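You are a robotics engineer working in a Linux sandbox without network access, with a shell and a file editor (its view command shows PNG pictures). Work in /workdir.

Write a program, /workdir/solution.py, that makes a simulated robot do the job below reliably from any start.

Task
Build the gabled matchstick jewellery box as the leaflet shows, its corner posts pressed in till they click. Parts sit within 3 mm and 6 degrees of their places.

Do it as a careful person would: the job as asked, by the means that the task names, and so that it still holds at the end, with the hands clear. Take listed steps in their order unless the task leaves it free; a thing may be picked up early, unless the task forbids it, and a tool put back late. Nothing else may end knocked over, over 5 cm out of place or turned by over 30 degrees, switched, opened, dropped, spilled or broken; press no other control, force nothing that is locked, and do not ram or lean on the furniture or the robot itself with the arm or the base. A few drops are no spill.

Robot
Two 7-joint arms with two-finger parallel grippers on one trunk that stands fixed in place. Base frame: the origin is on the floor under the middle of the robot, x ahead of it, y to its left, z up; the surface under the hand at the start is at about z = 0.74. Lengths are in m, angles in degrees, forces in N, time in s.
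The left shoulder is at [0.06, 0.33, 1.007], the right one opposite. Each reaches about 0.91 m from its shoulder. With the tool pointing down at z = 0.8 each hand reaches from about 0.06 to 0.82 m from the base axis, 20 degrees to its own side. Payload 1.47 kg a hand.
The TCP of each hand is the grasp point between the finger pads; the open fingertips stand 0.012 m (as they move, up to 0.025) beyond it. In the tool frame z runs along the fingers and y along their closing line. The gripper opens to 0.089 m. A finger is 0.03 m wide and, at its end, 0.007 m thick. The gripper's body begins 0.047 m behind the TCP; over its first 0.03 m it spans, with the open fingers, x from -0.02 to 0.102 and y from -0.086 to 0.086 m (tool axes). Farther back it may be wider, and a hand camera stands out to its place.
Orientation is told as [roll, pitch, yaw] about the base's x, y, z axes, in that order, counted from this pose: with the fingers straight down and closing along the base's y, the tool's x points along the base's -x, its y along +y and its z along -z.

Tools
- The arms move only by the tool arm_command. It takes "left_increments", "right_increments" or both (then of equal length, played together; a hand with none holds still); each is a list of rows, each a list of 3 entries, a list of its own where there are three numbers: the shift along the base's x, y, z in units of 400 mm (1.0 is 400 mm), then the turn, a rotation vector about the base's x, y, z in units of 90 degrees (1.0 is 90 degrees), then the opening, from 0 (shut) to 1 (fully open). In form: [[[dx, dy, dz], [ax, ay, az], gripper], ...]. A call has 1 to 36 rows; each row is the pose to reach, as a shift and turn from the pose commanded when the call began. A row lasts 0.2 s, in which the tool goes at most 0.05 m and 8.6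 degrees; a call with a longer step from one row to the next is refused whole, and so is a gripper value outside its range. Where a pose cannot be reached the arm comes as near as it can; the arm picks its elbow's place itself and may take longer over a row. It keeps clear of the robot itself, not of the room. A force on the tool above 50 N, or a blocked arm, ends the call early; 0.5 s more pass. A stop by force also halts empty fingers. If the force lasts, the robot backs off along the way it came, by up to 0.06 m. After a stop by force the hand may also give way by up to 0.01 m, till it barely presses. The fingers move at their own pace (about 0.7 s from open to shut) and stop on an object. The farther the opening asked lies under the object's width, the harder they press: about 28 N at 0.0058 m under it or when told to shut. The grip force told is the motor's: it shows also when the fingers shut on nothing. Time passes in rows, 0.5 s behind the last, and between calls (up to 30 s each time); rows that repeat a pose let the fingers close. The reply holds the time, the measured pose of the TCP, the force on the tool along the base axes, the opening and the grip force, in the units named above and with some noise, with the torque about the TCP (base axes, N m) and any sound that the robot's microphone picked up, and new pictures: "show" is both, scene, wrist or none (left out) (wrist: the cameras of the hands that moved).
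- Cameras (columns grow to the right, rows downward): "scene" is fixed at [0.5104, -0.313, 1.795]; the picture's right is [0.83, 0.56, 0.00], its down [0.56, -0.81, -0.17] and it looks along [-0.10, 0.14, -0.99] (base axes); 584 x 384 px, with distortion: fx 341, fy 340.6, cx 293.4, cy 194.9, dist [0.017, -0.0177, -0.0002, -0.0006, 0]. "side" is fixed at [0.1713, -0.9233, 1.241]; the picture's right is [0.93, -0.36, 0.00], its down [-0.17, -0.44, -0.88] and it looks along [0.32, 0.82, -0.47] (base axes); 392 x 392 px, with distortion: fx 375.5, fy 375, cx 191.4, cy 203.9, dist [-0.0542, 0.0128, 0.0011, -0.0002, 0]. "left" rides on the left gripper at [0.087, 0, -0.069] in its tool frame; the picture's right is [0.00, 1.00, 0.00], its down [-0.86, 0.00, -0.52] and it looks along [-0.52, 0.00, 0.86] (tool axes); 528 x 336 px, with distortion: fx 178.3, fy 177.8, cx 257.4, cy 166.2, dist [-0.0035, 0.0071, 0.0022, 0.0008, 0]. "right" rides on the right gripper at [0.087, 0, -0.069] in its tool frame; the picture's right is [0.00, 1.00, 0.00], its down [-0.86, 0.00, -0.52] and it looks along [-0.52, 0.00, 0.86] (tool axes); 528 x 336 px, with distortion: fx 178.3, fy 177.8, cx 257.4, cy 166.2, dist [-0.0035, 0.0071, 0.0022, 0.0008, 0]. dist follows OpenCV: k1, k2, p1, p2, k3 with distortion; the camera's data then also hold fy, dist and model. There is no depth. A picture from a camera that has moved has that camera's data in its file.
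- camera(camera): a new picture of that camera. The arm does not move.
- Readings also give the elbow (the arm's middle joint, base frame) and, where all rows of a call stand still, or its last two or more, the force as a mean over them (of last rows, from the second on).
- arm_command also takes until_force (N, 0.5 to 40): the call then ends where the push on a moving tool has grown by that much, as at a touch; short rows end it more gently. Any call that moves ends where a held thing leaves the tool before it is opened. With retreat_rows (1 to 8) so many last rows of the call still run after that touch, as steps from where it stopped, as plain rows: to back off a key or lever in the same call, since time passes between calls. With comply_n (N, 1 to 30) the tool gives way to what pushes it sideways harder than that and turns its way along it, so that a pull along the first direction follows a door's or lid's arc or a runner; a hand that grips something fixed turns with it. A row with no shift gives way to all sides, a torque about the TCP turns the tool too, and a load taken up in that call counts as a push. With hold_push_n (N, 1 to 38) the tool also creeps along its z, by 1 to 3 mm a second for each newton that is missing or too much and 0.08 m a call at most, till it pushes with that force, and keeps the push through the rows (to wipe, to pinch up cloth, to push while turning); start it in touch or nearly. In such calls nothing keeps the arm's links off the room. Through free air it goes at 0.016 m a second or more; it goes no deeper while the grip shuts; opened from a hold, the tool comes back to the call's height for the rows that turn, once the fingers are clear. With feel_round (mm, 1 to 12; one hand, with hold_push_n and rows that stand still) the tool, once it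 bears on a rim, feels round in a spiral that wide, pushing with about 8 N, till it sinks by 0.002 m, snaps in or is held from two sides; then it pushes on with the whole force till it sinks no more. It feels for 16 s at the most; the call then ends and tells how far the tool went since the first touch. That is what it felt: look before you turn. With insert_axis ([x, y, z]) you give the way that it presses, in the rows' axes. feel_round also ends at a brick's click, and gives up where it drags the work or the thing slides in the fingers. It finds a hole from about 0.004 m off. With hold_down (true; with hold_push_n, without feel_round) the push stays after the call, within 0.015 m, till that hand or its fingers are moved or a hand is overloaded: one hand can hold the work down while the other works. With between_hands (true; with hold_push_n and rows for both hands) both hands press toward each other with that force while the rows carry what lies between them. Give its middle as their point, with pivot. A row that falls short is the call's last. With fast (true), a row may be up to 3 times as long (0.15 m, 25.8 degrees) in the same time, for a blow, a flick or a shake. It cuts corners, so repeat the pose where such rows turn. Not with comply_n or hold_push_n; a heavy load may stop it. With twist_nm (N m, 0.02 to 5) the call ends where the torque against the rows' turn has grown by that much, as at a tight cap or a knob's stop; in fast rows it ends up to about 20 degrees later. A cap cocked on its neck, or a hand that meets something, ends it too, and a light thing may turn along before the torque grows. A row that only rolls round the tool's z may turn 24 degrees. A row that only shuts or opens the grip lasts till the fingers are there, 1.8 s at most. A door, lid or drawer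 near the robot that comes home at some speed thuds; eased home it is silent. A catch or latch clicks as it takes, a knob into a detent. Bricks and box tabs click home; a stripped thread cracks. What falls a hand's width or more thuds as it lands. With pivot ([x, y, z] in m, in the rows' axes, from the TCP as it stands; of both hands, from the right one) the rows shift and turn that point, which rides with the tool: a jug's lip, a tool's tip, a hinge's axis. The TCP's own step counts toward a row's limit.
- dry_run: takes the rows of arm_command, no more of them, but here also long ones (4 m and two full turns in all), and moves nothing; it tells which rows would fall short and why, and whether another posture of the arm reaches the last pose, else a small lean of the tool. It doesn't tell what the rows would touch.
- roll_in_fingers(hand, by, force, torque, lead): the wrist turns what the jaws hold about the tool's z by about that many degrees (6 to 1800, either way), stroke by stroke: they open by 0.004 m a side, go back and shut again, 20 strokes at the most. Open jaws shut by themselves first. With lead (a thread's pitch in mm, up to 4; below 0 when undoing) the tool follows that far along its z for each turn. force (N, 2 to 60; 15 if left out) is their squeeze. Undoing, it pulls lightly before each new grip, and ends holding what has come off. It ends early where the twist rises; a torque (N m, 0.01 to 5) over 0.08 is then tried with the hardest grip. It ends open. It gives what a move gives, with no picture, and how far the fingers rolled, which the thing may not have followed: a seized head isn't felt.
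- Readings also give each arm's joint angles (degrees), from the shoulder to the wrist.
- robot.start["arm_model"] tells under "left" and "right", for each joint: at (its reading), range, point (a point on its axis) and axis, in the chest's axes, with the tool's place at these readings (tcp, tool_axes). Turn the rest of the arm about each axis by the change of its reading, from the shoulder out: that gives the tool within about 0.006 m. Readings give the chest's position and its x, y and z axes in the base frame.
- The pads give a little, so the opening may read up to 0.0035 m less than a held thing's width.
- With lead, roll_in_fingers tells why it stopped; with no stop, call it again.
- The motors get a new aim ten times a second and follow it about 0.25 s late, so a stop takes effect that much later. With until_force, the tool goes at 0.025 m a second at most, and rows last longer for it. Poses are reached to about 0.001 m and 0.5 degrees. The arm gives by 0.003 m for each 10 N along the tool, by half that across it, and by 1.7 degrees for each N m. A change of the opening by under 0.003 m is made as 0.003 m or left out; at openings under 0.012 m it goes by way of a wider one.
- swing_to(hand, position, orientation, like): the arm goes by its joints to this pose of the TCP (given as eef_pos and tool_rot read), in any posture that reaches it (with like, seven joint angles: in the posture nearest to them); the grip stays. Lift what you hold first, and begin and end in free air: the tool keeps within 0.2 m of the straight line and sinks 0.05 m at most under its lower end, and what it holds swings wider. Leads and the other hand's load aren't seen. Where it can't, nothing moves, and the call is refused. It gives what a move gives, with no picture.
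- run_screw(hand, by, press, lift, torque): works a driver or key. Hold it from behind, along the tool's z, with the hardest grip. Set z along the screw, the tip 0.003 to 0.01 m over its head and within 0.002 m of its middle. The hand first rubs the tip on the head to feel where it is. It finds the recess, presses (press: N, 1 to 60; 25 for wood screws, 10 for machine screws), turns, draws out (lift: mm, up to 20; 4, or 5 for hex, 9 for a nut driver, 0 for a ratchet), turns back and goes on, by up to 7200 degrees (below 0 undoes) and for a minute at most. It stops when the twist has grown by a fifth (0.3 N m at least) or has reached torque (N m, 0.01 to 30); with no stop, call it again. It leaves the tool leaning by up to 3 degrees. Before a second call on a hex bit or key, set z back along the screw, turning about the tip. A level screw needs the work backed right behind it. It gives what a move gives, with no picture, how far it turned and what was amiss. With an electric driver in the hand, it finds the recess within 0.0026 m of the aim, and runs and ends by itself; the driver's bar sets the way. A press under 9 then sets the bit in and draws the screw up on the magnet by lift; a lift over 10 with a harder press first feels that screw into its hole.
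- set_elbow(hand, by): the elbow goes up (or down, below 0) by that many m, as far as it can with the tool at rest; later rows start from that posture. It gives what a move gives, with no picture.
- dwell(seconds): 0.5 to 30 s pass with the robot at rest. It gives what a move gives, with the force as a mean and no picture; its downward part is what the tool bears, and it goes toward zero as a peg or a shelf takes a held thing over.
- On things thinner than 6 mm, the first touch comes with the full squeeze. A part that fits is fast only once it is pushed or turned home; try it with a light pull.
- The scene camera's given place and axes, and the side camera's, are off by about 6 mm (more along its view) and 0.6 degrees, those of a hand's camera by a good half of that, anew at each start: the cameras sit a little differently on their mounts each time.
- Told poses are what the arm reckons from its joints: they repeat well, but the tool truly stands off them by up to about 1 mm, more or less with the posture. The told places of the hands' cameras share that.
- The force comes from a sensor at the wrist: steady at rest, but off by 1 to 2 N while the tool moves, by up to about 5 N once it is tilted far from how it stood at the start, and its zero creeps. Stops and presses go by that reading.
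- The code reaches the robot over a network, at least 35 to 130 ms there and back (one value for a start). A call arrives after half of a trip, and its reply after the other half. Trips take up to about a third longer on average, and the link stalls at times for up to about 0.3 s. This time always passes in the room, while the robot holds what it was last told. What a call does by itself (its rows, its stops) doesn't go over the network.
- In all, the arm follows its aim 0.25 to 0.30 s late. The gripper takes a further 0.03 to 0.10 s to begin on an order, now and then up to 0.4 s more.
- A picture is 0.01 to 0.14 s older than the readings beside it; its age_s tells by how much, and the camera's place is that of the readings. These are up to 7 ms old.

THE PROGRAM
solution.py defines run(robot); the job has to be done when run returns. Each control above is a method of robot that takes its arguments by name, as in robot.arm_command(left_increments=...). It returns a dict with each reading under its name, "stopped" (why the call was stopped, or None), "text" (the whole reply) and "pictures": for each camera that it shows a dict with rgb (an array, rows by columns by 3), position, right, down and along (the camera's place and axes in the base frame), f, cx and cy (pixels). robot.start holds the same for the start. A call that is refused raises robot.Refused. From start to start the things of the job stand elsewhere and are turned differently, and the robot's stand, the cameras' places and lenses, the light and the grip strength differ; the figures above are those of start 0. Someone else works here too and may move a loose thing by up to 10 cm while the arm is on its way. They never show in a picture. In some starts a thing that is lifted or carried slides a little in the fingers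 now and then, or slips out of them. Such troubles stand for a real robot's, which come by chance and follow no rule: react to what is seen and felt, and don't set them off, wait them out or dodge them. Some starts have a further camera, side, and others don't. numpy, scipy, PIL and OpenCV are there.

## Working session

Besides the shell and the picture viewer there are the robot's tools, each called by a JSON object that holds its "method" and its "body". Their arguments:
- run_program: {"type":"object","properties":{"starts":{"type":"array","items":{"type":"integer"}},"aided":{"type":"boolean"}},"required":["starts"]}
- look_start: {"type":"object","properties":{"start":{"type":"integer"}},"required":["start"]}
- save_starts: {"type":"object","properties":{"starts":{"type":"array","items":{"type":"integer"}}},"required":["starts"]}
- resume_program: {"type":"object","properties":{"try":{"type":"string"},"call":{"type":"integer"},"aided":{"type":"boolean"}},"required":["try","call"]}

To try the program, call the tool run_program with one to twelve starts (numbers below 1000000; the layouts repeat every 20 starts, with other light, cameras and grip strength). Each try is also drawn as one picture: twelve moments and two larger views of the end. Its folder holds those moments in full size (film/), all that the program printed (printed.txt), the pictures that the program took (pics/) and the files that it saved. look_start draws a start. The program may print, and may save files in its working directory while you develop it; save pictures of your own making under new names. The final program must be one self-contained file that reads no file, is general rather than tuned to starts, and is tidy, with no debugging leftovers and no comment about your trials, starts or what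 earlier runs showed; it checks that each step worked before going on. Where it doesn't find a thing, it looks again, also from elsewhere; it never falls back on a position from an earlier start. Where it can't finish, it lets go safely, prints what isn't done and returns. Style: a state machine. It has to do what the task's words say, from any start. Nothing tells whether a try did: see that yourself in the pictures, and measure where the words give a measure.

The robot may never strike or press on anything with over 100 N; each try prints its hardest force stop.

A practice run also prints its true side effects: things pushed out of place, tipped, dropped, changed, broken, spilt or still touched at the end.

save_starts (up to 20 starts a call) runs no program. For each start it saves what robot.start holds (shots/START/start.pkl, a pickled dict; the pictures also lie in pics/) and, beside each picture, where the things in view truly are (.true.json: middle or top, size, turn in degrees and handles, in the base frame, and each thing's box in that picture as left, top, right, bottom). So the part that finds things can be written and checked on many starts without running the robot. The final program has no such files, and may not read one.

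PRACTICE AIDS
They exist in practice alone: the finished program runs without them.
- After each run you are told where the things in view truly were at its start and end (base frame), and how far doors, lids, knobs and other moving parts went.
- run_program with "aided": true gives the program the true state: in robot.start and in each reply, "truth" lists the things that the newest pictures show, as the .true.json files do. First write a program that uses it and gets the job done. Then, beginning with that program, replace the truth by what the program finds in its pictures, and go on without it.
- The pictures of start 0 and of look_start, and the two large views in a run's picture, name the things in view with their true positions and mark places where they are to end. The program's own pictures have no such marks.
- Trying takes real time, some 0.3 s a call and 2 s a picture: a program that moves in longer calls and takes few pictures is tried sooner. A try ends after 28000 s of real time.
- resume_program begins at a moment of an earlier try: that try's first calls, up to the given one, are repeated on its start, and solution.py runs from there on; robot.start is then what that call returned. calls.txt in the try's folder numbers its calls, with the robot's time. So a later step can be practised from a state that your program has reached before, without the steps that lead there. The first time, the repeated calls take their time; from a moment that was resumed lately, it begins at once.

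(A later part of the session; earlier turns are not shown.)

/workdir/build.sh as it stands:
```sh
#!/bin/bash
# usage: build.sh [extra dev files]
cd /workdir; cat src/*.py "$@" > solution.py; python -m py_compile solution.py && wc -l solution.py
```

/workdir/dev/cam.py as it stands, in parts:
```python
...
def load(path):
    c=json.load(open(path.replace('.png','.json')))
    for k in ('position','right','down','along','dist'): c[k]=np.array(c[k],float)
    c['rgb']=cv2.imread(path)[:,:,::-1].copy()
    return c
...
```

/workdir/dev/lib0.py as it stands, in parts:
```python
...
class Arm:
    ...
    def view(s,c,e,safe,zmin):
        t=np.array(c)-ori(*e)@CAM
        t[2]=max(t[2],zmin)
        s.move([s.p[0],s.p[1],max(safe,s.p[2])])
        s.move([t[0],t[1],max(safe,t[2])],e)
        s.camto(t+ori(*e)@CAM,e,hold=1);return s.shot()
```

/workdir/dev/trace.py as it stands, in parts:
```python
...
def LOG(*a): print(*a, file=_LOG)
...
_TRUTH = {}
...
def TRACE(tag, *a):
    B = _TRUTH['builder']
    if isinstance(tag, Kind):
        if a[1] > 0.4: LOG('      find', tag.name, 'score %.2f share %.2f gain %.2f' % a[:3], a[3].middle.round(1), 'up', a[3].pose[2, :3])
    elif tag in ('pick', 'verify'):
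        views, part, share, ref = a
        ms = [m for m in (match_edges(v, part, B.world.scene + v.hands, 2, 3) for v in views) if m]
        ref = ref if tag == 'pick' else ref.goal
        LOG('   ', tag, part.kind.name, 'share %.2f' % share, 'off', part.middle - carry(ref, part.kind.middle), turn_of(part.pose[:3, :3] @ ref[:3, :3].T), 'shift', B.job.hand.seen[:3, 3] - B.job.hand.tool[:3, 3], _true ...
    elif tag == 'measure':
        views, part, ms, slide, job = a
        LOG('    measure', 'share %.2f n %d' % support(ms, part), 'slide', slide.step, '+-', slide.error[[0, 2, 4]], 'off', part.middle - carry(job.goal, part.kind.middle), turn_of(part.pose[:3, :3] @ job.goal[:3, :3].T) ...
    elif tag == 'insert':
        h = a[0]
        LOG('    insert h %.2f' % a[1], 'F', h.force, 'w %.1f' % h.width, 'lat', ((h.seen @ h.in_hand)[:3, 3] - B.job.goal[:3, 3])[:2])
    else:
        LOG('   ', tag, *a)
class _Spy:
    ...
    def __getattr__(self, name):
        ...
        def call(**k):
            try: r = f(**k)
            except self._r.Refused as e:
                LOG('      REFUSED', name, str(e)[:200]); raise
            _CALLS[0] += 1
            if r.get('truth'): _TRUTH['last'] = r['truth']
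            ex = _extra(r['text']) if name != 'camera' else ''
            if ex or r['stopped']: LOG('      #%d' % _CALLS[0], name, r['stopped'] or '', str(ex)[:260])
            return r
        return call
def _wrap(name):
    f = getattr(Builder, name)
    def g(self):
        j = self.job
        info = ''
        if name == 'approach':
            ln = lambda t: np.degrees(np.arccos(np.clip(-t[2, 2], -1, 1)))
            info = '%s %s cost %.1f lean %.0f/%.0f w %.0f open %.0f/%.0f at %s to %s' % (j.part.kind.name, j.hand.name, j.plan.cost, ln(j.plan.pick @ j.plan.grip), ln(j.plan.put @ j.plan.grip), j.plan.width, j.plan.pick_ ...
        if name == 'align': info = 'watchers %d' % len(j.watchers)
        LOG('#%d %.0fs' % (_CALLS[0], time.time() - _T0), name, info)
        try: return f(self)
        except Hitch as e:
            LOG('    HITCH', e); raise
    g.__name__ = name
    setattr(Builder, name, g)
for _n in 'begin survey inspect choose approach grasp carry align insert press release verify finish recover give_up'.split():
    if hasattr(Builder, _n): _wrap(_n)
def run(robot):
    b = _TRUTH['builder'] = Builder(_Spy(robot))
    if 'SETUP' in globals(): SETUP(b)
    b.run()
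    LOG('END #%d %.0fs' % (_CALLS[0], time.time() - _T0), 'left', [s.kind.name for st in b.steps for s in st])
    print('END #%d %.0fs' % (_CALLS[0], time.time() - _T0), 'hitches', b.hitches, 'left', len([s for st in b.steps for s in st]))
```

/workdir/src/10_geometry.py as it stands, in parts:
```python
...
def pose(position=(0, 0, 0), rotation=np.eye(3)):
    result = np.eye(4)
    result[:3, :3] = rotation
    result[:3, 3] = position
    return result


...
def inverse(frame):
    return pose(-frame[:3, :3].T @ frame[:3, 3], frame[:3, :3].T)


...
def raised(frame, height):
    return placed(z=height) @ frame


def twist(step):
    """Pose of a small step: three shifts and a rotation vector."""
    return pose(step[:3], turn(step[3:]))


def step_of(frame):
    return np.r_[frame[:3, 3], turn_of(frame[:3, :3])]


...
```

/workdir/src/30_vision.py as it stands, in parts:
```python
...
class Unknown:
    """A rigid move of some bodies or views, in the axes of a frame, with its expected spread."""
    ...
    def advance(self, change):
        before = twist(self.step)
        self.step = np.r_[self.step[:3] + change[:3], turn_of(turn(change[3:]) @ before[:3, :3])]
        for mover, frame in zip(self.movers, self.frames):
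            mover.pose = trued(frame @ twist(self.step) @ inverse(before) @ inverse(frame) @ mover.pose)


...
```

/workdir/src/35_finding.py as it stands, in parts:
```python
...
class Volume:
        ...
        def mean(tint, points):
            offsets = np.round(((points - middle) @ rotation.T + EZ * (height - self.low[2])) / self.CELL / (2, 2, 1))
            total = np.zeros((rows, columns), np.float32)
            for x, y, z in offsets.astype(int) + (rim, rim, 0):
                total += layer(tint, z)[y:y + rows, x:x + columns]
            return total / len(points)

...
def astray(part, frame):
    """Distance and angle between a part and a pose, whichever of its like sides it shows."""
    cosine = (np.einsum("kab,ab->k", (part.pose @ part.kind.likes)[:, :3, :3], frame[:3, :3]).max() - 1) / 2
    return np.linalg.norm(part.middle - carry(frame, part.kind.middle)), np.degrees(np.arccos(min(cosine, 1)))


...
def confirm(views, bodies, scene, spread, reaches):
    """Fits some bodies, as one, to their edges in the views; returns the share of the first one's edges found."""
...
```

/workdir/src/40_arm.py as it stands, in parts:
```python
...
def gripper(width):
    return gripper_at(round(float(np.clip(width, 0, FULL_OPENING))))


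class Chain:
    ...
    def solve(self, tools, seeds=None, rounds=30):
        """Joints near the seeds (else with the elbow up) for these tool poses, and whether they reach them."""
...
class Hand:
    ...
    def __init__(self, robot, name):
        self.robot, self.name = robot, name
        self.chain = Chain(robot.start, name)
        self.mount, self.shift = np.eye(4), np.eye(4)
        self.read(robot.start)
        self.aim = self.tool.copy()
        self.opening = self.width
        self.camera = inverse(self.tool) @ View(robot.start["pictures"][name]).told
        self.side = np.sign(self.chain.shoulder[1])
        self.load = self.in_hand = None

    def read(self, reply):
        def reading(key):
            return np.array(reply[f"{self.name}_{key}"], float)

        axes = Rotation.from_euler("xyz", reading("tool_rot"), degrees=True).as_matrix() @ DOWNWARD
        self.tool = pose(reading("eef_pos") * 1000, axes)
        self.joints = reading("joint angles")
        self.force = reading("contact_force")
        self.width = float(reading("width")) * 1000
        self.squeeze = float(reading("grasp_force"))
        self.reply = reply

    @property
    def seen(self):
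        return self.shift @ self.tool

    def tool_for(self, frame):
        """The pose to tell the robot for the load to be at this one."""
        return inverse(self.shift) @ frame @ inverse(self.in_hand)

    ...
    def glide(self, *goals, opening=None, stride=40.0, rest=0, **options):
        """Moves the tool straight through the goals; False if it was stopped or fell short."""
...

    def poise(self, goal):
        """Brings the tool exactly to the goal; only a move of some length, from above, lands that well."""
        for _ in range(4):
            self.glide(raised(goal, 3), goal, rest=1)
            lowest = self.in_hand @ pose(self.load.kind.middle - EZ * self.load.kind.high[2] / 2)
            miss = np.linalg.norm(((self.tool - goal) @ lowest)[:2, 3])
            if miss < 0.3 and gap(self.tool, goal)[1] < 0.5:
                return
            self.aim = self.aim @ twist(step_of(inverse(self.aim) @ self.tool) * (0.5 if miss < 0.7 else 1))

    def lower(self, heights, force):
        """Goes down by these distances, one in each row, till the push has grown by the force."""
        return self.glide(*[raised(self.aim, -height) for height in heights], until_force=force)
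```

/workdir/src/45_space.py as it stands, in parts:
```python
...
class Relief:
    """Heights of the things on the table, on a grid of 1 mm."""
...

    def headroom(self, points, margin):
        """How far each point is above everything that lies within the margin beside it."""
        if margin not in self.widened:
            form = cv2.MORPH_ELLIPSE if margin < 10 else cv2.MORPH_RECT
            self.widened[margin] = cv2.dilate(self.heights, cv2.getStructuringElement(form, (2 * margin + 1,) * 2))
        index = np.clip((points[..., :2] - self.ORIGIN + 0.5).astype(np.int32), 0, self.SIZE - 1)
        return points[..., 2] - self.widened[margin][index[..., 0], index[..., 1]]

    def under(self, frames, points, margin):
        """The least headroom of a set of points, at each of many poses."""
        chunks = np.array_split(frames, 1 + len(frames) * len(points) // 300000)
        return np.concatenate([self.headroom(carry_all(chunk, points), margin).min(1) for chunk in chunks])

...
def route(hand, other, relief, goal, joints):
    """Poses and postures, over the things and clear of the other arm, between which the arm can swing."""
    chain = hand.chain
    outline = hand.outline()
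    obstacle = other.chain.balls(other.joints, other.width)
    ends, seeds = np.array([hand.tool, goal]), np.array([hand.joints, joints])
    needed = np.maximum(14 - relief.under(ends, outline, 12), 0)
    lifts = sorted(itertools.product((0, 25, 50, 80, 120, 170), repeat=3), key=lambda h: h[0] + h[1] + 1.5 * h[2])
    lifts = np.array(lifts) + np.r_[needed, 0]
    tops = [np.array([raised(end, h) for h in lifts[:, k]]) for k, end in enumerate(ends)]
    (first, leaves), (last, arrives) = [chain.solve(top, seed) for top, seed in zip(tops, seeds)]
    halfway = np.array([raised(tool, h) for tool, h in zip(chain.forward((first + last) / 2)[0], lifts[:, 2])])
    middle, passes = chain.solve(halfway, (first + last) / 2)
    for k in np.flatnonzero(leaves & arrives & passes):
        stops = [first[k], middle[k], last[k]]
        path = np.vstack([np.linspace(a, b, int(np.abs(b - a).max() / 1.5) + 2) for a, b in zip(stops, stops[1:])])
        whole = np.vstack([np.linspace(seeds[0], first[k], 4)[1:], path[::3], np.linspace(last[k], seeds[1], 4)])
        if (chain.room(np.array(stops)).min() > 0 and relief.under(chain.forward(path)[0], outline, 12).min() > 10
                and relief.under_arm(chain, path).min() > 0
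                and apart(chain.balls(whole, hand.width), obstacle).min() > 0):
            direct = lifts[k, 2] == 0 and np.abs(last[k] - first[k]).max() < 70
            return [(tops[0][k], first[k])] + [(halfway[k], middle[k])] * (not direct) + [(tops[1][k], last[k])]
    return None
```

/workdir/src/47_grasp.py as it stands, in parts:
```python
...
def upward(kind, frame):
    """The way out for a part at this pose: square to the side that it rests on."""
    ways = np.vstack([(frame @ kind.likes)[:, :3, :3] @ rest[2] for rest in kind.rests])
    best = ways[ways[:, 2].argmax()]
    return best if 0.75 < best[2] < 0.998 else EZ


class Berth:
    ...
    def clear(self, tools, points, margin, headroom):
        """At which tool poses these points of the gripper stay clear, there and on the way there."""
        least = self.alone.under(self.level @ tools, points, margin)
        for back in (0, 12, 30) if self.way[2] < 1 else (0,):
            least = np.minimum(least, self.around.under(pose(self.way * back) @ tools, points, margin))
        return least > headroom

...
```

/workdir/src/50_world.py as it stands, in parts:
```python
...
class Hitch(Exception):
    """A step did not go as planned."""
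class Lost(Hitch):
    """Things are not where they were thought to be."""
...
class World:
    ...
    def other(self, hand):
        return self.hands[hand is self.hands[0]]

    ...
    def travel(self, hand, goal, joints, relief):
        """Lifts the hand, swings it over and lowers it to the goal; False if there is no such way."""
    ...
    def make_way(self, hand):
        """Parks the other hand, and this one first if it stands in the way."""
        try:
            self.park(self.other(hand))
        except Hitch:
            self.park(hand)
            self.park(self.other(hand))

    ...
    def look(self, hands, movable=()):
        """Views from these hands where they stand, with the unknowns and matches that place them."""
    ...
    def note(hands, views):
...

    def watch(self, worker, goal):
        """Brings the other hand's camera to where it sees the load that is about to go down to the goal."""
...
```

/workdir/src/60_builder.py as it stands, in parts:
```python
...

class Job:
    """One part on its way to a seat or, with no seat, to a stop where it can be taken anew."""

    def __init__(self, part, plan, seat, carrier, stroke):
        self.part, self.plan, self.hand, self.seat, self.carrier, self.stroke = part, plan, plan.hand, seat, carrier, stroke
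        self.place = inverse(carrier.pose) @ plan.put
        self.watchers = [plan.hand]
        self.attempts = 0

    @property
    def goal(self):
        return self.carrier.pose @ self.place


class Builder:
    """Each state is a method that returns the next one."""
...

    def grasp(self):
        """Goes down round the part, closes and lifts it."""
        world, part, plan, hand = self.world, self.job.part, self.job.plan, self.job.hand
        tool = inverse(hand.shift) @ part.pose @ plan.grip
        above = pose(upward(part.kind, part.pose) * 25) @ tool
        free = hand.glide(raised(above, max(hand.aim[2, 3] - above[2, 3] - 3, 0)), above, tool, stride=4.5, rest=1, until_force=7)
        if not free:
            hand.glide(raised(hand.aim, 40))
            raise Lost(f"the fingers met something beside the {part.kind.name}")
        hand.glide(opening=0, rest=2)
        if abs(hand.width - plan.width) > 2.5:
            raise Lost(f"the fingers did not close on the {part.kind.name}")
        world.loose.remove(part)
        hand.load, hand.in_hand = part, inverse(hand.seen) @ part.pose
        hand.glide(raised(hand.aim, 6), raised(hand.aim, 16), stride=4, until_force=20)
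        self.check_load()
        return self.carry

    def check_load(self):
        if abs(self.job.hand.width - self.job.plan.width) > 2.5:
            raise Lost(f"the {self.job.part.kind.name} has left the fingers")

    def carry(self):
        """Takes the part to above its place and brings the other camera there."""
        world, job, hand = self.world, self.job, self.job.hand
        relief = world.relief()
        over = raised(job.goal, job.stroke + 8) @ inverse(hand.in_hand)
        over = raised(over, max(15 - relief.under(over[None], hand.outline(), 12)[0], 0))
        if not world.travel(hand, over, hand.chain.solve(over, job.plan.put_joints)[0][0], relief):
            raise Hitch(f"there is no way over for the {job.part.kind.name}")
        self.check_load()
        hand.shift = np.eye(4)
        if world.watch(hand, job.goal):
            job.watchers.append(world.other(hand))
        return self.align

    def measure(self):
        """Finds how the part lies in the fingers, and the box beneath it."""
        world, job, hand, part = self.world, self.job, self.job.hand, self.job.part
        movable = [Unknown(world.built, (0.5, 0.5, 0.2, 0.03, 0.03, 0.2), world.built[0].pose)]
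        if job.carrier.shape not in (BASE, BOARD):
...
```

{"method": "resume_program", "body": {"try": "015_start7", "call": 97, "aided": true}}

```text
start 7: the program ran to its end; ended at 184 s after 17 calls; force stops 0; side effects: none; picture: runs/017_start7/film.png
truly, at the start (base frame, m): ring cushion middle [0.382, -0.183, 0.763], turned -90.0 degrees; earring dish middle [0.49, -0.381, 0.763], turned -84.0 degrees; earring dish middle [0.382, -0.327, 0.763], turned -90.0 degrees; long wall middle [0.627, 0.245, 0.788], turned -90.0 degrees; long wall middle [0.58, 0.245, 0.788], turned -90.0 degrees; end wall middle [0.533, 0.3, 0.788], turned -90.0 degrees; end wall middle [0.533, 0.19, 0.788], turned -90.0 degrees; lid board middle [0.412, -0.025, 0.769], turned -90.0 degrees; gable end middle [0.432, 0.25, 0.778], turned -90.0 degrees; gable end middle [0.484, 0.25, 0.778], turned 90.0 degrees; roof panel middle [0.53, -0.25, 0.762], turned -90.0 degrees; roof panel middle [0.64, -0.259, 0.762], turned 89.0 degrees; ridge middle [0.635, -0.405, 0.769], turned -141.0 degrees; finial middle [0.425, -0.404, 0.762], turned 127.0 degrees; finial middle [0.513, -0.463, 0.747], turned 175.0 degrees; corner post middle [0.373, 0.345, 0.794], turned -90.0 degrees
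truly, at the end (base frame, m): ring cushion middle [0.382, -0.183, 0.763], turned -90.0 degrees; earring dish middle [0.49, -0.381, 0.763], turned -84.0 degrees; earring dish middle [0.382, -0.327, 0.763], turned -90.0 degrees; long wall middle [0.627, 0.245, 0.788], turned -90.0 degrees; long wall middle [0.58, 0.245, 0.788], turned -90.0 degrees; end wall middle [0.533, 0.3, 0.788], turned -90.0 degrees; end wall middle [0.533, 0.19, 0.788], turned -90.0 degrees; lid board middle [0.412, -0.025, 0.769], turned -90.0 degrees; gable end middle [0.432, 0.25, 0.778], turned -90.0 degrees; gable end middle [0.484, 0.25, 0.778], turned 90.0 degrees; roof panel middle [0.53, -0.25, 0.762], turned -90.0 degrees; roof panel middle [0.64, -0.259, 0.762], turned 89.0 degrees; ridge middle [0.636, -0.405, 0.769], turned -142.0 degrees; finial middle [0.425, -0.404, 0.763], turned 127.0 degrees; finial middle [0.513, -0.463, 0.747], turned 175.0 degrees; corner post middle [0.373, 0.293, 0.794], turned -90.0 degrees
axis [0.6115, -0.1014, 0.8336] [1.1, -2.8, -90.7] [-0.6, 1.2, 2.6] [0.1, -0.07, 0.01] 0.0179 None
     ['clock: 150.1', 'right_mean force: [-1.58, -0.34, 3.34]']
feel [0.6119, -0.1035, 0.8255] [0.8, -3.0, -91.7] [0.7, 0.7, 5.9] [0.11, -0.03, 0.0] 0.0179 None
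     ['clock: 167.9', 'right_mean force: [-0.68, -0.45, 7.67]', 'the right tool went since the first touch: [0.0005, -0.0015, -0.002]']
up2 [0.6116, -0.1035, 0.8255] [0.8, -3.1, -90.7] [1.2, 1.1, 4.0] [0.12, -0.11, 0.01] 0.0179 None
     ['clock: 169.0']
up2 [0.6115, -0.1036, 0.8256] [0.8, -3.0, -90.6] [2.2, 2.0, 1.0] [0.2, -0.15, 0.02] 0.0179 None
     ['clock: 170.0']
open [0.6101, -0.1043, 0.825] [0.4, -3.4, -90.6] [0.1, -0.1, 0.2] [0.03, 0.01, -0.01] 0.0352 None
     ['clock: 171.2', 'right_mean force: [0.35, 0.18, 0.37]']
rise [0.61, -0.1044, 0.8754] [0.4, -3.2, -90.6] [0.0, 0.0, 0.1] [0.0, 0.0, 0.0] 0.0 None
     ['clock: 173.6', 'right_mean force: [-0.1, -0.05, 0.1]']
touch [0.61, -0.1043, 0.8683] [0.4, -3.1, -90.6] [-0.2, -0.2, 1.0] [0.04, -0.02, 0.0] 0.0 stopped in row 7 (right hand): the force on the tool changed by as much as was asked; the commanded pose now lies on the row's line, as far along as the tool got
     ['clock: 175.6', "stopped in row 7 (right hand): the force on the tool changed by as much as was asked; the commanded pose now lies on the row's line, as far along as the tool got"]
press [0.6102, -0.1038, 0.8681] [0.5, -3.0, -90.6] [-0.3, 0.2, 4.6] [0.07, 0.03, 0.0] 0.0 None
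     ['clock: 176.9']
press [0.6112, -0.1023, 0.8677] [0.7, -2.9, -90.5] [-0.8, 0.3, 8.3] [0.1, 0.04, 0.01] 0.0 None
     ['clock: 178.1']
press [0.6118, -0.1024, 0.8677] [0.9, -2.7, -90.5] [-1.0, 0.6, 11.9] [0.13, 0.08, 0.01] 0.0 None
     ['clock: 179.3']
press [0.6128, -0.1018, 0.8674] [1.0, -2.7, -90.5] [-1.1, 0.3, 14.5] [0.07, 0.09, 0.0] 0.0 None
     ['clock: 180.5']
press [0.6126, -0.1027, 0.8664] [1.0, -2.7, -90.5] [-4.9, -1.9, 18.9] [0.12, 0.17, 0.01] 0.0 None
     ['clock: 181.7', 'heard: snap']
rise [0.6087, -0.1048, 0.8801] [0.0, -2.9, -90.5] [0.1, -0.1, 0.2] [0.01, 0.01, -0.01] 0.0 None
     ['clock: 184.2']
```

```bash
cd /workdir && head -3 runs/017_start7/calls.txt; tail -3 runs/017_start7/calls.txt
cat dev/plantest.py; cat dev/surv.py; cat dev/util.py
```

```text
1 2.2 s swing_to
2 4.3 s swing_to
3 6.5 s swing_to
112 181.8 s camera
113 184.2 s arm_command
114 184.3 s camera
exec(open("/workdir/dev/surv.py").read().split("\nif __na"+"me")[0])
KINDS={k.name:k for k,_ in KIT}
def load_found(s):
    d=pickle.load(open(survey_dir(s)+'/survey.pkl','rb'));r=FakeRobot();r.start=d['start'];w=World(r)
    f=pickle.load(open(f'/workdir/dev/found{s}.pkl','rb'))
    w.board,w.table=Body(BOARD,f['board']),Body(TABLE_TOP,f['board'])
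    for n,p in f['parts']:
        k=KINDS[n];(w.built if k is BASE else w.loose).append(Part(k,p))
        if k.rack: w.racks.append(Body(k.rack,p))
    return w
def lean(t): return np.degrees(np.arccos(-t[2,2].clip(-1,1)))
if __name__=='__main__':
  for s in map(int,sys.argv[1:]):
    w=load_found(s);t0=time.time();out=[]
    for step in LEAFLET:
        seats=list(step)
        def frame(seat): return [p for p in w.built if p.kind is seat.carrier][0].pose@seat.place
        while seats:
            t=time.time()
            parts=[p for p in w.loose if any(p.kind is q.kind for q in seats)]
            if not parts: out.append('none left');break
            odd=[p for p in parts if abs(p.pose[2,2])<0.98]
            far=max(seats,key=lambda q:(q.kind is not CUSHION,frame(q)[0,3]))
            pairs=[(odd[0],q) for q in seats if q.kind is odd[0].kind] if odd else [(p,far) for p in parts if p.kind is far.kind]
            if not pairs: out.append('none');break
            res=[]
            for p,q in pairs:
                rel=w.relief(without=p)
                pl=best_plan(w.hands,Berth(p.kind,p.pose,rel,35,upward(p.kind,p.pose)),Berth(p.kind,frame(q),rel,p.kind.stroke+20))
                if pl: res.append((pl.cost,pl,p,q))
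                if pl and pl.cost<3: break
            if res:
                c,pl,p,q=min(res,key=lambda r:r[0])
                if c>4.6 or max(lean(pl.pick@pl.grip),lean(pl.put@pl.grip))>36 or min(pl.pick_opening,pl.put_opening)-pl.width<10: out.append('%s %s c%.1f l%.0f/%.0f w%.0f+%.0f/%.0f %.0fs'%(p.kind.name[:4],pl.hand.name[0],c,lean(pl.pick@pl.grip),lean(pl.put@pl.grip),pl.width,pl.pick_opening-pl.width,pl.put_opening-pl.width,time.time()-t))
            else:
                p,q=pairs[0];out.append('*** NO PLAN %s %.0fs'%(p.kind.name,time.time()-t))
            w.loose.remove(p);p.pose=frame(q);w.built.append(p);seats.remove(q)
    print(s,'%.0fs'%(time.time()-t0),' | '.join(out))
exec(open('/workdir/dev/core.py').read())
class FakeRobot:
    class Refused(Exception): pass
def survey_dir(s): return f'/workdir/runs/{"013" if s==0 else "014"}_start{s}'
def load_survey(s):
    d=pickle.load(open(survey_dir(s)+'/survey.pkl','rb'))
    r=FakeRobot();r.start=d['start'];w=World(r)
    w.board,w.table=Body(PLAIN_BOARD,d['board']),Body(TABLE_TOP,d['board'])
    views={}
    for h in w.hands:
        views[h]=[]
        for e in d['views'][h.name]:
            v=View.__new__(View);v.__dict__.update(e);v.rgb=e['rgb'].astype(np.float32);v.pose=v.told.copy()
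            v.hands=[Body(gripper(89).from_camera if g is h else gripper(89),t) for g,t in zip(w.hands,e['tools'])]
            views[h].append(v)
    return w,views
NAMES={'ring cushion':'cushion','earring dish':'dish','lid board':'lid','gable end':'gable','corner post':'post'}
def truth(s):
    out={}
    for f in glob.glob(survey_dir(s)+'/pics/*.true.json')+glob.glob(f'/workdir/shots/{s}/pics/*.true.json'):
        d=json.load(open(f));d=d if isinstance(d,list) else d['things']
        for t in d: out[(t['name'],tuple(t['centre']))]=t
    return list(out.values())
def report(w,s):
    T=truth(s);line=[]
    for t in T:
        n=NAMES.get(t['name'],t['name']);c=np.array(t['centre'])*1000
        ps=[p for p in w.loose if p.kind.name==n]
        if not ps: line.append(f'MISSING {n} {c}');continue
        p=min(ps,key=lambda p:np.linalg.norm(p.middle-c));e=p.middle-c
        tilt=np.degrees(np.arccos(min(abs(p.pose[2,2]),1)))
        if np.abs(e).max()>2.1 or abs(tilt-min(t['tilt'],180-t['tilt']))>2.5: line.append(f'{n} err {e.round(1)} tilt {tilt:.0f}/{t["tilt"]}')
        if n in ('gable','roof panel') and abs((np.degrees(np.arctan2(p.pose[1,0],p.pose[0,0]))-t['yaw']-(180 if n=='gable' else 270)+180)%360-180)>3 or (n=='finial' and t['tilt']>45): line.append('%s %.0f'%(n[0],(np.degrees(np.arctan2(p.pose[1,0],p.pose[0,0]) if n!='finial' else np.arctan2(p.pose[1,2],p.pose[0,2]))-t['yaw']+45)%360-45))
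    print(s,len(w.loose),len(w.built),line)
if __name__=='__main__':
    verbose='-v' in sys.argv
    if verbose:
        def TRACE(kind,score,share,better,part): print('   ',kind.name,'%.2f %.2f %.2f'%(score,share,better),part.middle,'up',part.pose[2,:3])
    for s in [int(a) for a in sys.argv[1:] if a!='-v']:
        w,views=load_survey(s);t=time.time()
        every=w.calibrate(views)
        if verbose: print('board',step_of(w.board.pose),[step_of(h.mount) for h in w.hands],'%.1fs'%(time.time()-t))
        t=time.time();w.take_stock(every);report(w,s)
        pickle.dump(dict(board=w.board.pose,parts=[(p.kind.name,p.pose) for p in w.built+w.loose]),open(f'/workdir/dev/found{s}.pkl','wb'))
        tile([every[i].rgb.astype(np.uint8)[:,:,::-1] if j==0 else render(every[i],w.scene+every[i].hands) for i in (0,2,5) for j in (0,1)],2)


np.set_printoptions(precision=2,suppress=True,linewidth=170)
import time
def say(h,tag,full=False):
    extra=[l for l in h.reply['text'].split('\n') if not any(k in l for k in ('_eef_pos','_tool_rot','_contact_force','_moment','_width','_grasp_force','_joint angles','_elbow','chest ','clock:','joints allow'))]
    print(tag,'t=%.1f'%h.reply['clock'],'pos',h.tool[:3,3],'err',step_of(inverse(h.aim)@h.tool),'F',h.force,'w %.1f sq %.1f'%(h.width,h.squeeze),h.joints if full else '',h.reply['stopped'] or '',extra or '')
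def sw(h,g):
    q,ok=h.chain.solve(g);print('  ik',q[0],ok,h.chain.room(q));h.swing(g,q[0]);say(h,'swing',True)
def P(x,y,z,yaw,lean=0): return pose((x,y,z),pointing(yaw,lean))
def shot(robot,*hs):
    for h in hs: robot.camera(camera=h.name)
def up(h,dz): return pose((0,0,dz))@h.aim
```

```bash
cd /workdir && python - <<'E'
p='src/40_arm.py'; s=open(p).read()
s=s.replace('''        self.load = self.in_hand = None

    def read''','''        self.load = self.in_hand = None
        self.tare()

    def read''',1)
s=s.replace('''        self.read(robot.start)
        self.aim = self.tool.copy()''','''        self.clicks = 0
        self.read(robot.start)
        self.aim = self.tool.copy()''',1)
s=s.replace('''        self.force = reading("contact_force")
''','''        self.wrench = np.r_[reading("contact_force"), reading("moment")]
''',1)
s=s.replace('''        self.squeeze = float(reading("grasp_force"))
        self.reply = reply
''','''        self.clicks += "snap" in reply["text"] or "click" in reply["text"]
        self.reply = reply

    def tare(self):
        self.zero = self.wrench

    @property
    def force(self):
        return (self.wrench - self.zero)[:3]

    @property
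    def touching(self):
        return self.force[2] > 1.2 or np.linalg.norm((self.wrench - self.zero)[3:]) > 0.12
''',1)
i=s.index('    def poise(self, goal):')
s=s[:i]+'''    def poise(self, goal):
        """Brings the tool exactly to the goal; only a move of some length, from above, lands that well."""
        corners = carry(self.in_hand, self.load.shape.corners)
        heights = carry(goal, corners)[:, 2]
        lowest = corners[heights < heights.min() + 3]
        for _ in range(4):
            self.glide(raised(goal, 3), goal, rest=1)
            miss = np.abs(carry(self.tool, lowest) - carry(goal, lowest))[:, :2].max()
            if miss < 0.35:
                return
            self.aim = self.aim @ twist(step_of(inverse(self.aim) @ self.tool) * (0.5 if miss < 0.8 else 1))

    def lower(self, depth, stride, **options):
        """Goes straight down, or up, in rows of this length."""
        return self.glide(raised(self.aim, -depth), stride=stride, **options)

    def bear_down(self, force, rows, **options):
        """Pushes down with a steady force."""
        self.glide(rest=rows - 1, hold_push_n=force, insert_axis=[0, 0, -1], **options)
        self.aim = self.tool.copy()

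    def ease(self):
        """Rises till the tool hardly pushes."""
        for _ in range(5):
            if self.force[2] < 2.5:
                return
            self.lower(-self.force[2] / 2.2, 4, rest=1)

    def withdraw(self, height):
        """Rises into free air."""
        self.lower(-height, 8, rest=1)
        self.aim = self.tool.copy()
'''
open(p,'w').write(s)

p='src/45_space.py'; s=open(p).read()
s=s.replace('''    def headroom(self, points, margin):''','''    def flooded(self, level):
        result = Relief([], self)
        np.maximum(result.heights, level, out=result.heights)
        return result

    def headroom(self, points, margin):''',1)
s=s.replace('''    chain = hand.chain
    outline = hand.outline()
''','''    chain, outline = hand.chain, hand.outline()
    relief = relief.flooded(BOARD_HEIGHT + 30)
''',1)
open(p,'w').write(s)

p='src/60_builder.py'; s=open(p).read()
i=s.index('    def grasp(self):')
s=s[:i]+'''    def grasp(self):
        """Goes down round the part, closes and lifts it."""
        world, job, part, plan, hand = self.world, self.job, self.job.part, self.job.plan, self.job.hand
        tool = inverse(hand.shift) @ part.pose @ plan.grip
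        above = pose(upward(part.kind, part.pose) * 25) @ tool
        free = hand.glide(raised(above, max(hand.aim[2, 3] - above[2, 3] - 3, 0)), above, tool, stride=4.5, rest=1, until_force=7)
        if not free:
            hand.withdraw(40)
            raise Lost(f"the fingers met something beside the {part.kind.name}")
        hand.tare()
        before = inverse(hand.seen) @ part.pose
        hand.glide(opening=0, rest=2)
        TRACE("closed", hand, before @ plan.grip, inverse(hand.seen) @ part.pose @ plan.grip)
        if abs(hand.width - plan.width) > 2.5:
            raise Lost(f"the fingers did not close on the {part.kind.name}")
        world.loose.remove(part)
        slide = step_of(inverse(hand.seen) @ part.pose @ plan.grip) * (1, 0, 1, 0, 1, 0)
        job.gripped = hand.in_hand = twist(slide) @ inverse(plan.grip)
        hand.load = part
        hand.glide(raised(hand.aim, 16), stride=4, until_force=20)
        self.check_load()
        return self.carry

    def check_load(self):
        if abs(self.job.hand.width - self.job.plan.width) > 2.5:
            raise Lost(f"the {self.job.part.kind.name} has left the fingers")

    def carry(self):
        """Takes the part to above its place and brings the other camera there."""
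        world, job, hand = self.world, self.job, self.job.hand
        relief = world.relief()
        over = raised(job.goal, job.stroke + 8) @ inverse(hand.in_hand)
        over = raised(over, max(15 - relief.under(over[None], hand.outline(), 12)[0], 0))
        if not world.travel(hand, over, hand.chain.solve(over, job.plan.put_joints)[0][0], relief):
            raise Hitch(f"there is no way over for the {job.part.kind.name}")
        self.check_load()
        if world.watch(hand, job.goal):
            job.watchers.append(world.other(hand))
        return self.align

    def measure(self):
        """Finds how the part lies in the fingers, and the box beneath it."""
        world, job, hand, part = self.world, self.job, self.job.hand, self.job.part
        movable = [Unknown(world.built, (0.5, 0.5, 0.2, 0.03, 0.03, 0.2), world.built[0].pose)]
        if job.carrier.shape not in (BASE, BOARD):
            movable.append(Unknown([job.carrier], (0.3, 0.3, 0.2, 0.1, 0.1, 0.2)))
        views, unknowns, settled = world.look(job.watchers, movable)
        self.check_load()
        part.pose = hand.seen @ job.gripped
        slide = Unknown([part], (0.6, 0.8, 0.4, 0.3, 0.4, 0.4), hand.seen)
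        slide.advance(step_of(hand.in_hand @ inverse(job.gripped)))
        matches = fit(views, [part], world.scene + [part], unknowns + [slide], (4, 2.5, 1.5), settled)
        world.note(job.watchers, views)
        hand.in_hand = inverse(hand.seen) @ part.pose
        TRACE("measure", views, part, matches + settled, slide, job)

    def align(self):
        """Brings the part just over the mouth of its place."""
        job, hand = self.job, self.job.hand
        for _ in range(3):
            self.measure()
            mouth = raised(job.goal, job.stroke + 2.5)
            miss = np.abs(carry(job.part.pose, job.part.kind.corners) - carry(mouth, job.part.kind.corners)).max(0)
            if miss[:2].max() > 0.4 or miss[2] > 1.5:
                tool = hand.tool_for(mouth)
                if hand.aim[2, 3] > tool[2, 3] + 6:
                    hand.glide(raised(tool, hand.aim[2, 3] - tool[2, 3]))
                hand.poise(tool)
            if miss.max() < 1.5:
                break
        hand.tare()
        return self.enter

    def height(self):
        """How far the held part is above its place."""
        hand, middle = self.job.hand, self.job.part.kind.middle
        return carry(hand.seen @ hand.in_hand, middle)[2] - carry(self.job.goal, middle)[2]

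    def entered(self):
        """Feels whether the part passes the mouth."""
        job, hand = self.job, self.job.hand
        for depth in (1.5, 3.5):
            free = hand.lower(self.height() - job.stroke + depth, 1, rest=1, until_force=7)
            TRACE("insert", hand, self.height())
            if not free or hand.touching:
                return False
        return True

    def enter(self):
        """Gets the part into the mouth of its place, feeling round for it if need be."""
        job, hand = self.job, self.job.hand
        if self.entered():
            return self.insert
        if job.part.kind in (POST, DISH, CUSHION):
            for options in (dict(comply_n=3), dict(feel_round=2.5)):
                hand.bear_down(10, 8, **options)
                TRACE("insert", hand, self.height())
                if self.height() < job.stroke - 3:
                    return self.insert
        else:
            axes = job.goal[:3, :2] if job.part.kind is not ROOF else np.eye(3)[:, :2]
            for offset in SEARCH:
                tool = hand.tool_for(pose(axes @ offset) @ raised(job.goal, job.stroke + 2))
                hand.lower(-4, 4)
                hand.poise(tool)
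                hand.tare()
                TRACE("search", offset)
                if self.entered():
                    return self.insert
        raise Hitch(f"the {job.part.kind.name} did not go in")

    def insert(self):
        """Lowers the part till it rests."""
        job, hand = self.job, self.job.hand
        for _ in range(4):
            if self.height() > 6:
                hand.lower(self.height() - 3, 4, until_force=10, comply_n=3)
            else:
                hand.lower(self.height() + 1, 1, until_force=10, rest=1)
            TRACE("insert", hand, self.height())
            if self.height() < (3 if job.part.kind is POST else 1.5):
                return self.release
        raise Hitch(f"the {job.part.kind.name} stuck on its way in")

    def release(self):
        """Lets go and lifts the hand clear."""
        job, hand = self.job, self.job.hand
        hand.ease()
        job.part.pose = hand.seen @ hand.in_hand
        hand.glide(opening=max(job.plan.put_opening, 14), rest=1)
        hand.load = None
        hand.withdraw(45)
        return self.press if job.part.kind is POST else self.verify

    def press(self):
        """Presses on the top of the post with the shut fingertips till it clicks."""
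        job, hand = self.job, self.job.hand
        tips = gripper(0).tips @ hand.aim[:3, :3].T
        lowest = tips[tips[:, 2] < tips[:, 2].min() + 2.5].mean(0)
        tool = inverse(hand.shift) @ pose(carry(job.goal, EZ * POST.high[2]) - lowest, hand.seen[:3, :3])
        hand.glide(raised(tool, max(hand.aim[2, 3] - tool[2, 3], 15)), opening=0, rest=2)
        hand.glide(raised(tool, 6), stride=4, rest=1, until_force=8)
        hand.tare()
        clicks = hand.clicks
        for _ in range(14):
            hand.lower(6 if hand.force[2] < 25 else 3, 1.5, comply_n=3)
            TRACE("insert", hand, hand.tool[2, 3] - tool[2, 3])
            if hand.clicks > clicks or hand.force[2] > 40:
                break
        hand.withdraw(hand.force[2] / 1.5 + 25)
        if hand.clicks == clicks:
            raise Hitch("the post did not click")
        return self.verify

    def verify(self):
        """Checks that the part sits in its seat."""
        world, job, part = self.world, self.job, self.job.part
        world.loose.append(part)
        views = world.look(job.watchers)[0]
        part.pose = job.goal
        share = confirm(views, [part], world.scene, FREE / 3, (4, 3, 2))
        distance, angle = astray(part, job.goal)
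        TRACE("verify", views, part, share, job)
        if part.kind is POST:
            part.pose = job.goal
        world.loose.remove(part)
        world.built.append(part)
        next(step for step in self.steps if step).remove(job.seat)
        self.banned.clear()
        return self.choose

    def finish(self):
        for hand in self.world.hands:
            self.world.make_way(hand)
        return None


def run(robot):
    Builder(robot).run()
'''
s=s.replace('''class Job:''','''SEARCH = 0.8 * np.array([(1, 0), (-1, 0), (0, 1), (0, -1), (1, 1), (-1, -1), (1, -1), (-1, 1), (2, 0), (-2, 0),
                         (0, 2), (0, -2)])


class Job:''',1)
open(p,'w').write(s)

p='dev/trace.py'; s=open(p).read()
s=s.replace('''        LOG('    insert h %.2f' % a[1], 'F', h.force, 'w %.1f' % h.width, 'lat', ((h.seen @ h.in_hand)[:3, 3] - B.job.goal[:3, 3])[:2])
''','''        LOG('    insert h %.2f' % a[1], 'F', h.force, 'M', (h.wrench - h.zero)[3:], 'lat', ((h.seen @ h.in_hand)[:3, 3] - B.job.goal[:3, 3])[:2])
    elif tag == 'closed':
        LOG('    closed w %.1f' % a[0].width, 'F', a[0].force, 'before', step_of(a[1]), 'after', step_of(a[2]))
''')
s=s.replace("if a[1] > 0.4: LOG(","if a[1] > 0.4 and 'VERBOSE' in globals(): LOG(")
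s=s.replace("str(ex)[:260])","str([e for e in ex if e != r['stopped']])[:200])").replace("name, r['stopped'] or '',","name, (r['stopped'] or '')[:70],")
s=s.replace('''        try: return f(self)
''','''        _dump(self, name)
        try: return f(self)
''')
s=s.replace('''def _wrap(name):''','''def _shared():
    d = {k: v for k, v in globals().items() if isinstance(v, Shape)}
    d.update({'rack_' + k: v.rack for k, v in list(d.items()) if isinstance(v, Kind) and v.rack})
    d.update({'seat%d_%d' % (i, j): s for i, st in enumerate(LEAFLET) for j, s in enumerate(st)})
    d.update({'class_' + k: v for k, v in globals().items() if isinstance(v, type) and v.__module__ == Builder.__module__})
    d['robot'] = _TRUTH['robot']
    return d
def _dump(b, name):
    ids = {id(v): k for k, v in _shared().items()}
    class P(pickle.Pickler):
        def persistent_id(self, o): return ids.get(id(o))
    for h in b.world.hands: h.reply = {k: h.reply[k] for k in ('text', 'stopped')}
    os.makedirs('st', exist_ok=True)
    with open('st/%d_%s.pkl' % (_CALLS[0], name), 'wb') as f: P(f).dump(b)
def _load(path):
    d = _shared()
    class U(pickle.Unpickler):
        def persistent_load(self, k): return d[k]
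    return U(open(path, 'rb')).load()
def _wrap(name):''')
s=s.replace("grasp carry align insert","grasp carry align enter insert")
s=s.replace('''    b = _TRUTH['builder'] = Builder(_Spy(robot))
''','''    _TRUTH['robot'] = _Spy(robot)
    if 'RESUME' in globals():
        b = _load(RESUME); n, state = os.path.basename(RESUME)[:-4].split('_', 1)
        _CALLS[0] = int(n); b.begin = getattr(b, state)
        real = b.begin
        def first():
            del b.begin
            return real
        b.begin = first
    else:
        b = Builder(_TRUTH['robot'])
    _TRUTH['builder'] = b
''')
open(p,'w').write(s)
E
cat > rs.sh <<'E'
#!/bin/bash
# usage: rs.sh RUN CALL_state [extra dev files]   builds a dev solution that resumes from a saved state
cd /workdir; echo "RESUME='/workdir/runs/$1/st/$2.pkl'" > dev/_resume.py; ls runs/$1/st/$2.pkl; shift 2; ./build.sh dev/trace.py dev/_resume.py "$@"
E
chmod +x rs.sh; ./build.sh dev/trace.py
```

```text
1966 solution.py
```

{"method": "run_program", "body": {"starts": [7,0,5,9], "aided": true}}

```text
start 7: the program ran to its end; ended at 228 s after 144 calls; force stops 0; side effects: none; picture: runs/018_start7/film.png
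truly, at the start (base frame, m): ring cushion middle [0.382, -0.183, 0.763], turned -90.0 degrees; earring dish middle [0.49, -0.381, 0.763], turned -84.0 degrees; earring dish middle [0.382, -0.327, 0.763], turned -90.0 degrees; long wall middle [0.627, 0.245, 0.788], turned -90.0 degrees; long wall middle [0.58, 0.245, 0.788], turned -90.0 degrees; end wall middle [0.533, 0.3, 0.788], turned -90.0 degrees; end wall middle [0.533, 0.19, 0.788], turned -90.0 degrees; lid board middle [0.412, -0.025, 0.769], turned -90.0 degrees; gable end middle [0.432, 0.25, 0.778], turned -90.0 degrees; gable end middle [0.484, 0.25, 0.778], turned 90.0 degrees; roof panel middle [0.53, -0.25, 0.762], turned -90.0 degrees; roof panel middle [0.64, -0.259, 0.762], turned 89.0 degrees; ridge middle [0.635, -0.405, 0.769], turned -141.0 degrees; finial middle [0.425, -0.404, 0.762], turned 127.0 degrees; finial middle [0.513, -0.463, 0.747], turned 175.0 degrees; corner post middle [0.373, 0.345, 0.794], turned -90.0 degrees
truly, at the end (base frame, m): ring cushion middle [0.382, -0.183, 0.763], turned -90.0 degrees; earring dish middle [0.49, -0.381, 0.763], turned -84.0 degrees; earring dish middle [0.382, -0.327, 0.763], turned -90.0 degrees; long wall middle [0.627, 0.245, 0.788], turned -90.0 degrees; long wall middle [0.58, 0.245, 0.788], turned -90.0 degrees; end wall middle [0.533, 0.3, 0.788], turned -90.0 degrees; end wall middle [0.533, 0.19, 0.788], turned -90.0 degrees; lid board middle [0.412, -0.025, 0.769], turned -90.0 degrees; gable end middle [0.432, 0.25, 0.778], turned -90.0 degrees; gable end middle [0.484, 0.25, 0.778], turned 90.0 degrees; roof panel middle [0.53, -0.25, 0.762], turned -90.0 degrees; roof panel middle [0.64, -0.259, 0.762], turned 89.0 degrees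; ridge middle [0.636, -0.405, 0.769], turned -142.0 degrees; finial middle [0.425, -0.404, 0.763], turned 127.0 degrees; finial middle [0.513, -0.463, 0.747], turned 175.0 degrees; corner post middle [0.373, 0.345, 0.794], turned -90.0 degrees
Hitch: the post did not click.
END #144 355s hitches 1 left 18

start 0: the program ran to its end; ended at 344 s after 213 calls; force stops 0; side effects: none; picture: runs/018_start0/film.png
truly, at the start (base frame, m): ring cushion middle [0.393, -0.268, 0.763], turned 94.0 degrees; earring dish middle [0.375, -0.364, 0.763], turned -22.0 degrees; earring dish middle [0.34, -0.436, 0.763], turned 144.0 degrees; long wall middle [0.627, 0.145, 0.788], turned -90.0 degrees; long wall middle [0.58, 0.145, 0.788], turned -90.0 degrees; end wall middle [0.533, 0.2, 0.788], turned -90.0 degrees; end wall middle [0.533, 0.09, 0.788], turned -90.0 degrees; lid board middle [0.412, -0.125, 0.769], turned -90.0 degrees; gable end middle [0.432, 0.15, 0.778], turned -90.0 degrees; gable end middle [0.484, 0.15, 0.778], turned 90.0 degrees; roof panel middle [0.487, -0.35, 0.762], turned -90.0 degrees; roof panel middle [0.599, -0.35, 0.762], turned 90.0 degrees; ridge middle [0.562, -0.493, 0.769], turned 0.0 degrees; finial middle [0.327, -0.501, 0.752], turned -144.0 degrees; finial middle [0.416, -0.445, 0.762], turned -168.0 degrees; corner post middle [0.373, 0.245, 0.794], turned -90.0 degrees
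truly, at the end (base frame, m): ring cushion middle [0.393, -0.268, 0.763], turned 94.0 degrees; earring dish middle [0.375, -0.364, 0.763], turned -22.0 degrees; earring dish middle [0.34, -0.436, 0.763], turned 144.0 degrees; long wall middle [0.627, 0.145, 0.788], turned -90.0 degrees; long wall middle [0.58, 0.145, 0.788], turned -90.0 degrees; end wall middle [0.533, 0.2, 0.788], turned -90.0 degrees; end wall middle [0.533, 0.09, 0.788], turned -90.0 degrees; lid board middle [0.412, -0.125, 0.769], turned -90.0 degrees; gable end middle [0.432, 0.15, 0.778], turned -90.0 degrees; gable end middle [0.484, 0.15, 0.778], turned 90.0 degrees; roof panel middle [0.487, -0.35, 0.762], turned -90.0 degrees; roof panel middle [0.599, -0.35, 0.762], turned 90.0 degrees; ridge middle [0.562, -0.493, 0.769], turned 0.0 degrees; finial middle [0.327, -0.501, 0.752], turned -144.0 degrees; finial middle [0.416, -0.445, 0.763], turned -168.0 degrees; corner post middle [0.526, -0.045, 0.8], turned -90.0 degrees
Hitch: the post did not click.
END #213 493s hitches 1 left 16

start 5: the program ran to its end; ended at 660 s after 440 calls; force stops 0; side effects: house end1 is still touched; picture: runs/018_start5/film.png
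truly, at the start (base frame, m): ring cushion middle [0.317, -0.13, 0.763], turned 149.0 degrees; earring dish middle [0.332, -0.207, 0.763], turned -90.0 degrees; earring dish middle [0.332, -0.277, 0.763], turned -90.0 degrees; long wall middle [0.577, 0.295, 0.788], turned -90.0 degrees; long wall middle [0.53, 0.295, 0.788], turned -90.0 degrees; end wall middle [0.483, 0.35, 0.788], turned -90.0 degrees; end wall middle [0.483, 0.24, 0.788], turned -90.0 degrees; lid board middle [0.362, 0.025, 0.769], turned -90.0 degrees; gable end middle [0.382, 0.3, 0.778], turned -90.0 degrees; gable end middle [0.434, 0.3, 0.778], turned 90.0 degrees; roof panel middle [0.437, -0.2, 0.762], turned -90.0 degrees; roof panel middle [0.549, -0.2, 0.762], turned 90.0 degrees; ridge middle [0.561, -0.345, 0.769], turned -154.0 degrees; finial middle [0.385, -0.35, 0.762], turned 130.0 degrees; finial middle [0.458, -0.355, 0.762], turned -142.0 degrees; corner post middle [0.323, 0.395, 0.794], turned -90.0 degrees
truly, at the end (base frame, m): ring cushion middle [0.518, 0.025, 0.769], turned 90.0 degrees; earring dish middle [0.518, 0.071, 0.769], turned -90.0 degrees; earring dish middle [0.518, -0.023, 0.769], turned -90.0 degrees; long wall middle [0.56, 0.024, 0.804], turned -90.0 degrees; long wall middle [0.476, 0.025, 0.804], turned 90.0 degrees; end wall middle [0.483, 0.35, 0.788], turned -90.0 degrees; end wall middle [0.518, -0.056, 0.804], turned 0.0 degrees; lid board middle [0.362, 0.025, 0.769], turned -90.0 degrees; gable end middle [0.382, 0.3, 0.778], turned -90.0 degrees; gable end middle [0.434, 0.3, 0.778], turned 90.0 degrees; roof panel middle [0.437, -0.2, 0.762], turned -90.0 degrees; roof panel middle [0.549, -0.2, 0.762], turned 90.0 degrees; ridge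 middle [0.563, -0.347, 0.769], turned -151.0 degrees; finial middle [0.385, -0.35, 0.762], turned 130.0 degrees; finial middle [0.458, -0.355, 0.762], turned -142.0 degrees; corner post middle [0.476, -0.055, 0.8], turned -90.0 degrees
Hitch: the end wall stuck on its way in.
END #440 925s hitches 1 left 10

start 9: the program ran to its end; ended at 788 s after 533 calls; force stops 0; side effects: none; picture: runs/018_start9/film.png
truly, at the start (base frame, m): ring cushion middle [0.396, -0.139, 0.763], turned -36.0 degrees; earring dish middle [0.406, -0.371, 0.763], turned 156.0 degrees; earring dish middle [0.446, -0.235, 0.763], turned 26.0 degrees; long wall middle [0.677, 0.295, 0.788], turned -90.0 degrees; long wall middle [0.63, 0.295, 0.788], turned -90.0 degrees; end wall middle [0.583, 0.35, 0.788], turned -90.0 degrees; end wall middle [0.583, 0.24, 0.788], turned -90.0 degrees; lid board middle [0.462, 0.025, 0.769], turned -90.0 degrees; gable end middle [0.482, 0.3, 0.778], turned -90.0 degrees; gable end middle [0.534, 0.3, 0.778], turned 90.0 degrees; roof panel middle [0.537, -0.2, 0.762], turned -90.0 degrees; roof panel middle [0.649, -0.2, 0.762], turned 90.0 degrees; ridge middle [0.612, -0.343, 0.769], turned 0.0 degrees; finial middle [0.54, -0.104, 0.762], turned -87.0 degrees; finial middle [0.506, -0.315, 0.762], turned 108.0 degrees; corner post middle [0.423, 0.395, 0.794], turned -90.0 degrees
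truly, at the end (base frame, m): ring cushion middle [0.618, 0.025, 0.769], turned -90.0 degrees; earring dish middle [0.618, 0.072, 0.769], turned -90.0 degrees; earring dish middle [0.619, -0.021, 0.769], turned 90.0 degrees; long wall middle [0.661, 0.025, 0.804], turned -90.0 degrees; long wall middle [0.576, 0.025, 0.804], turned -90.0 degrees; end wall middle [0.619, -0.055, 0.804], turned -180.0 degrees; end wall middle [0.619, 0.105, 0.804], turned -180.0 degrees; lid board middle [0.464, 0.028, 0.769], turned -91.0 degrees; gable end middle [0.482, 0.3, 0.778], turned -90.0 degrees; gable end middle [0.534, 0.3, 0.778], turned 90.0 degrees; roof panel middle [0.537, -0.2, 0.762], turned -90.0 degrees; roof panel middle [0.649, -0.2, 0.762], turned 90.0 degrees; ridge middle [0.612, -0.343, 0.769], turned 0.0 degrees; finial middle [0.54, -0.104, 0.762], turned -87.0 degrees; finial middle [0.506, -0.315, 0.763], turned 108.0 degrees; corner post middle [0.661, 0.105, 0.8], turned 180.0 degrees
Hitch: the right hand could not rise.
END #533 1001s hitches 1 left 8
```

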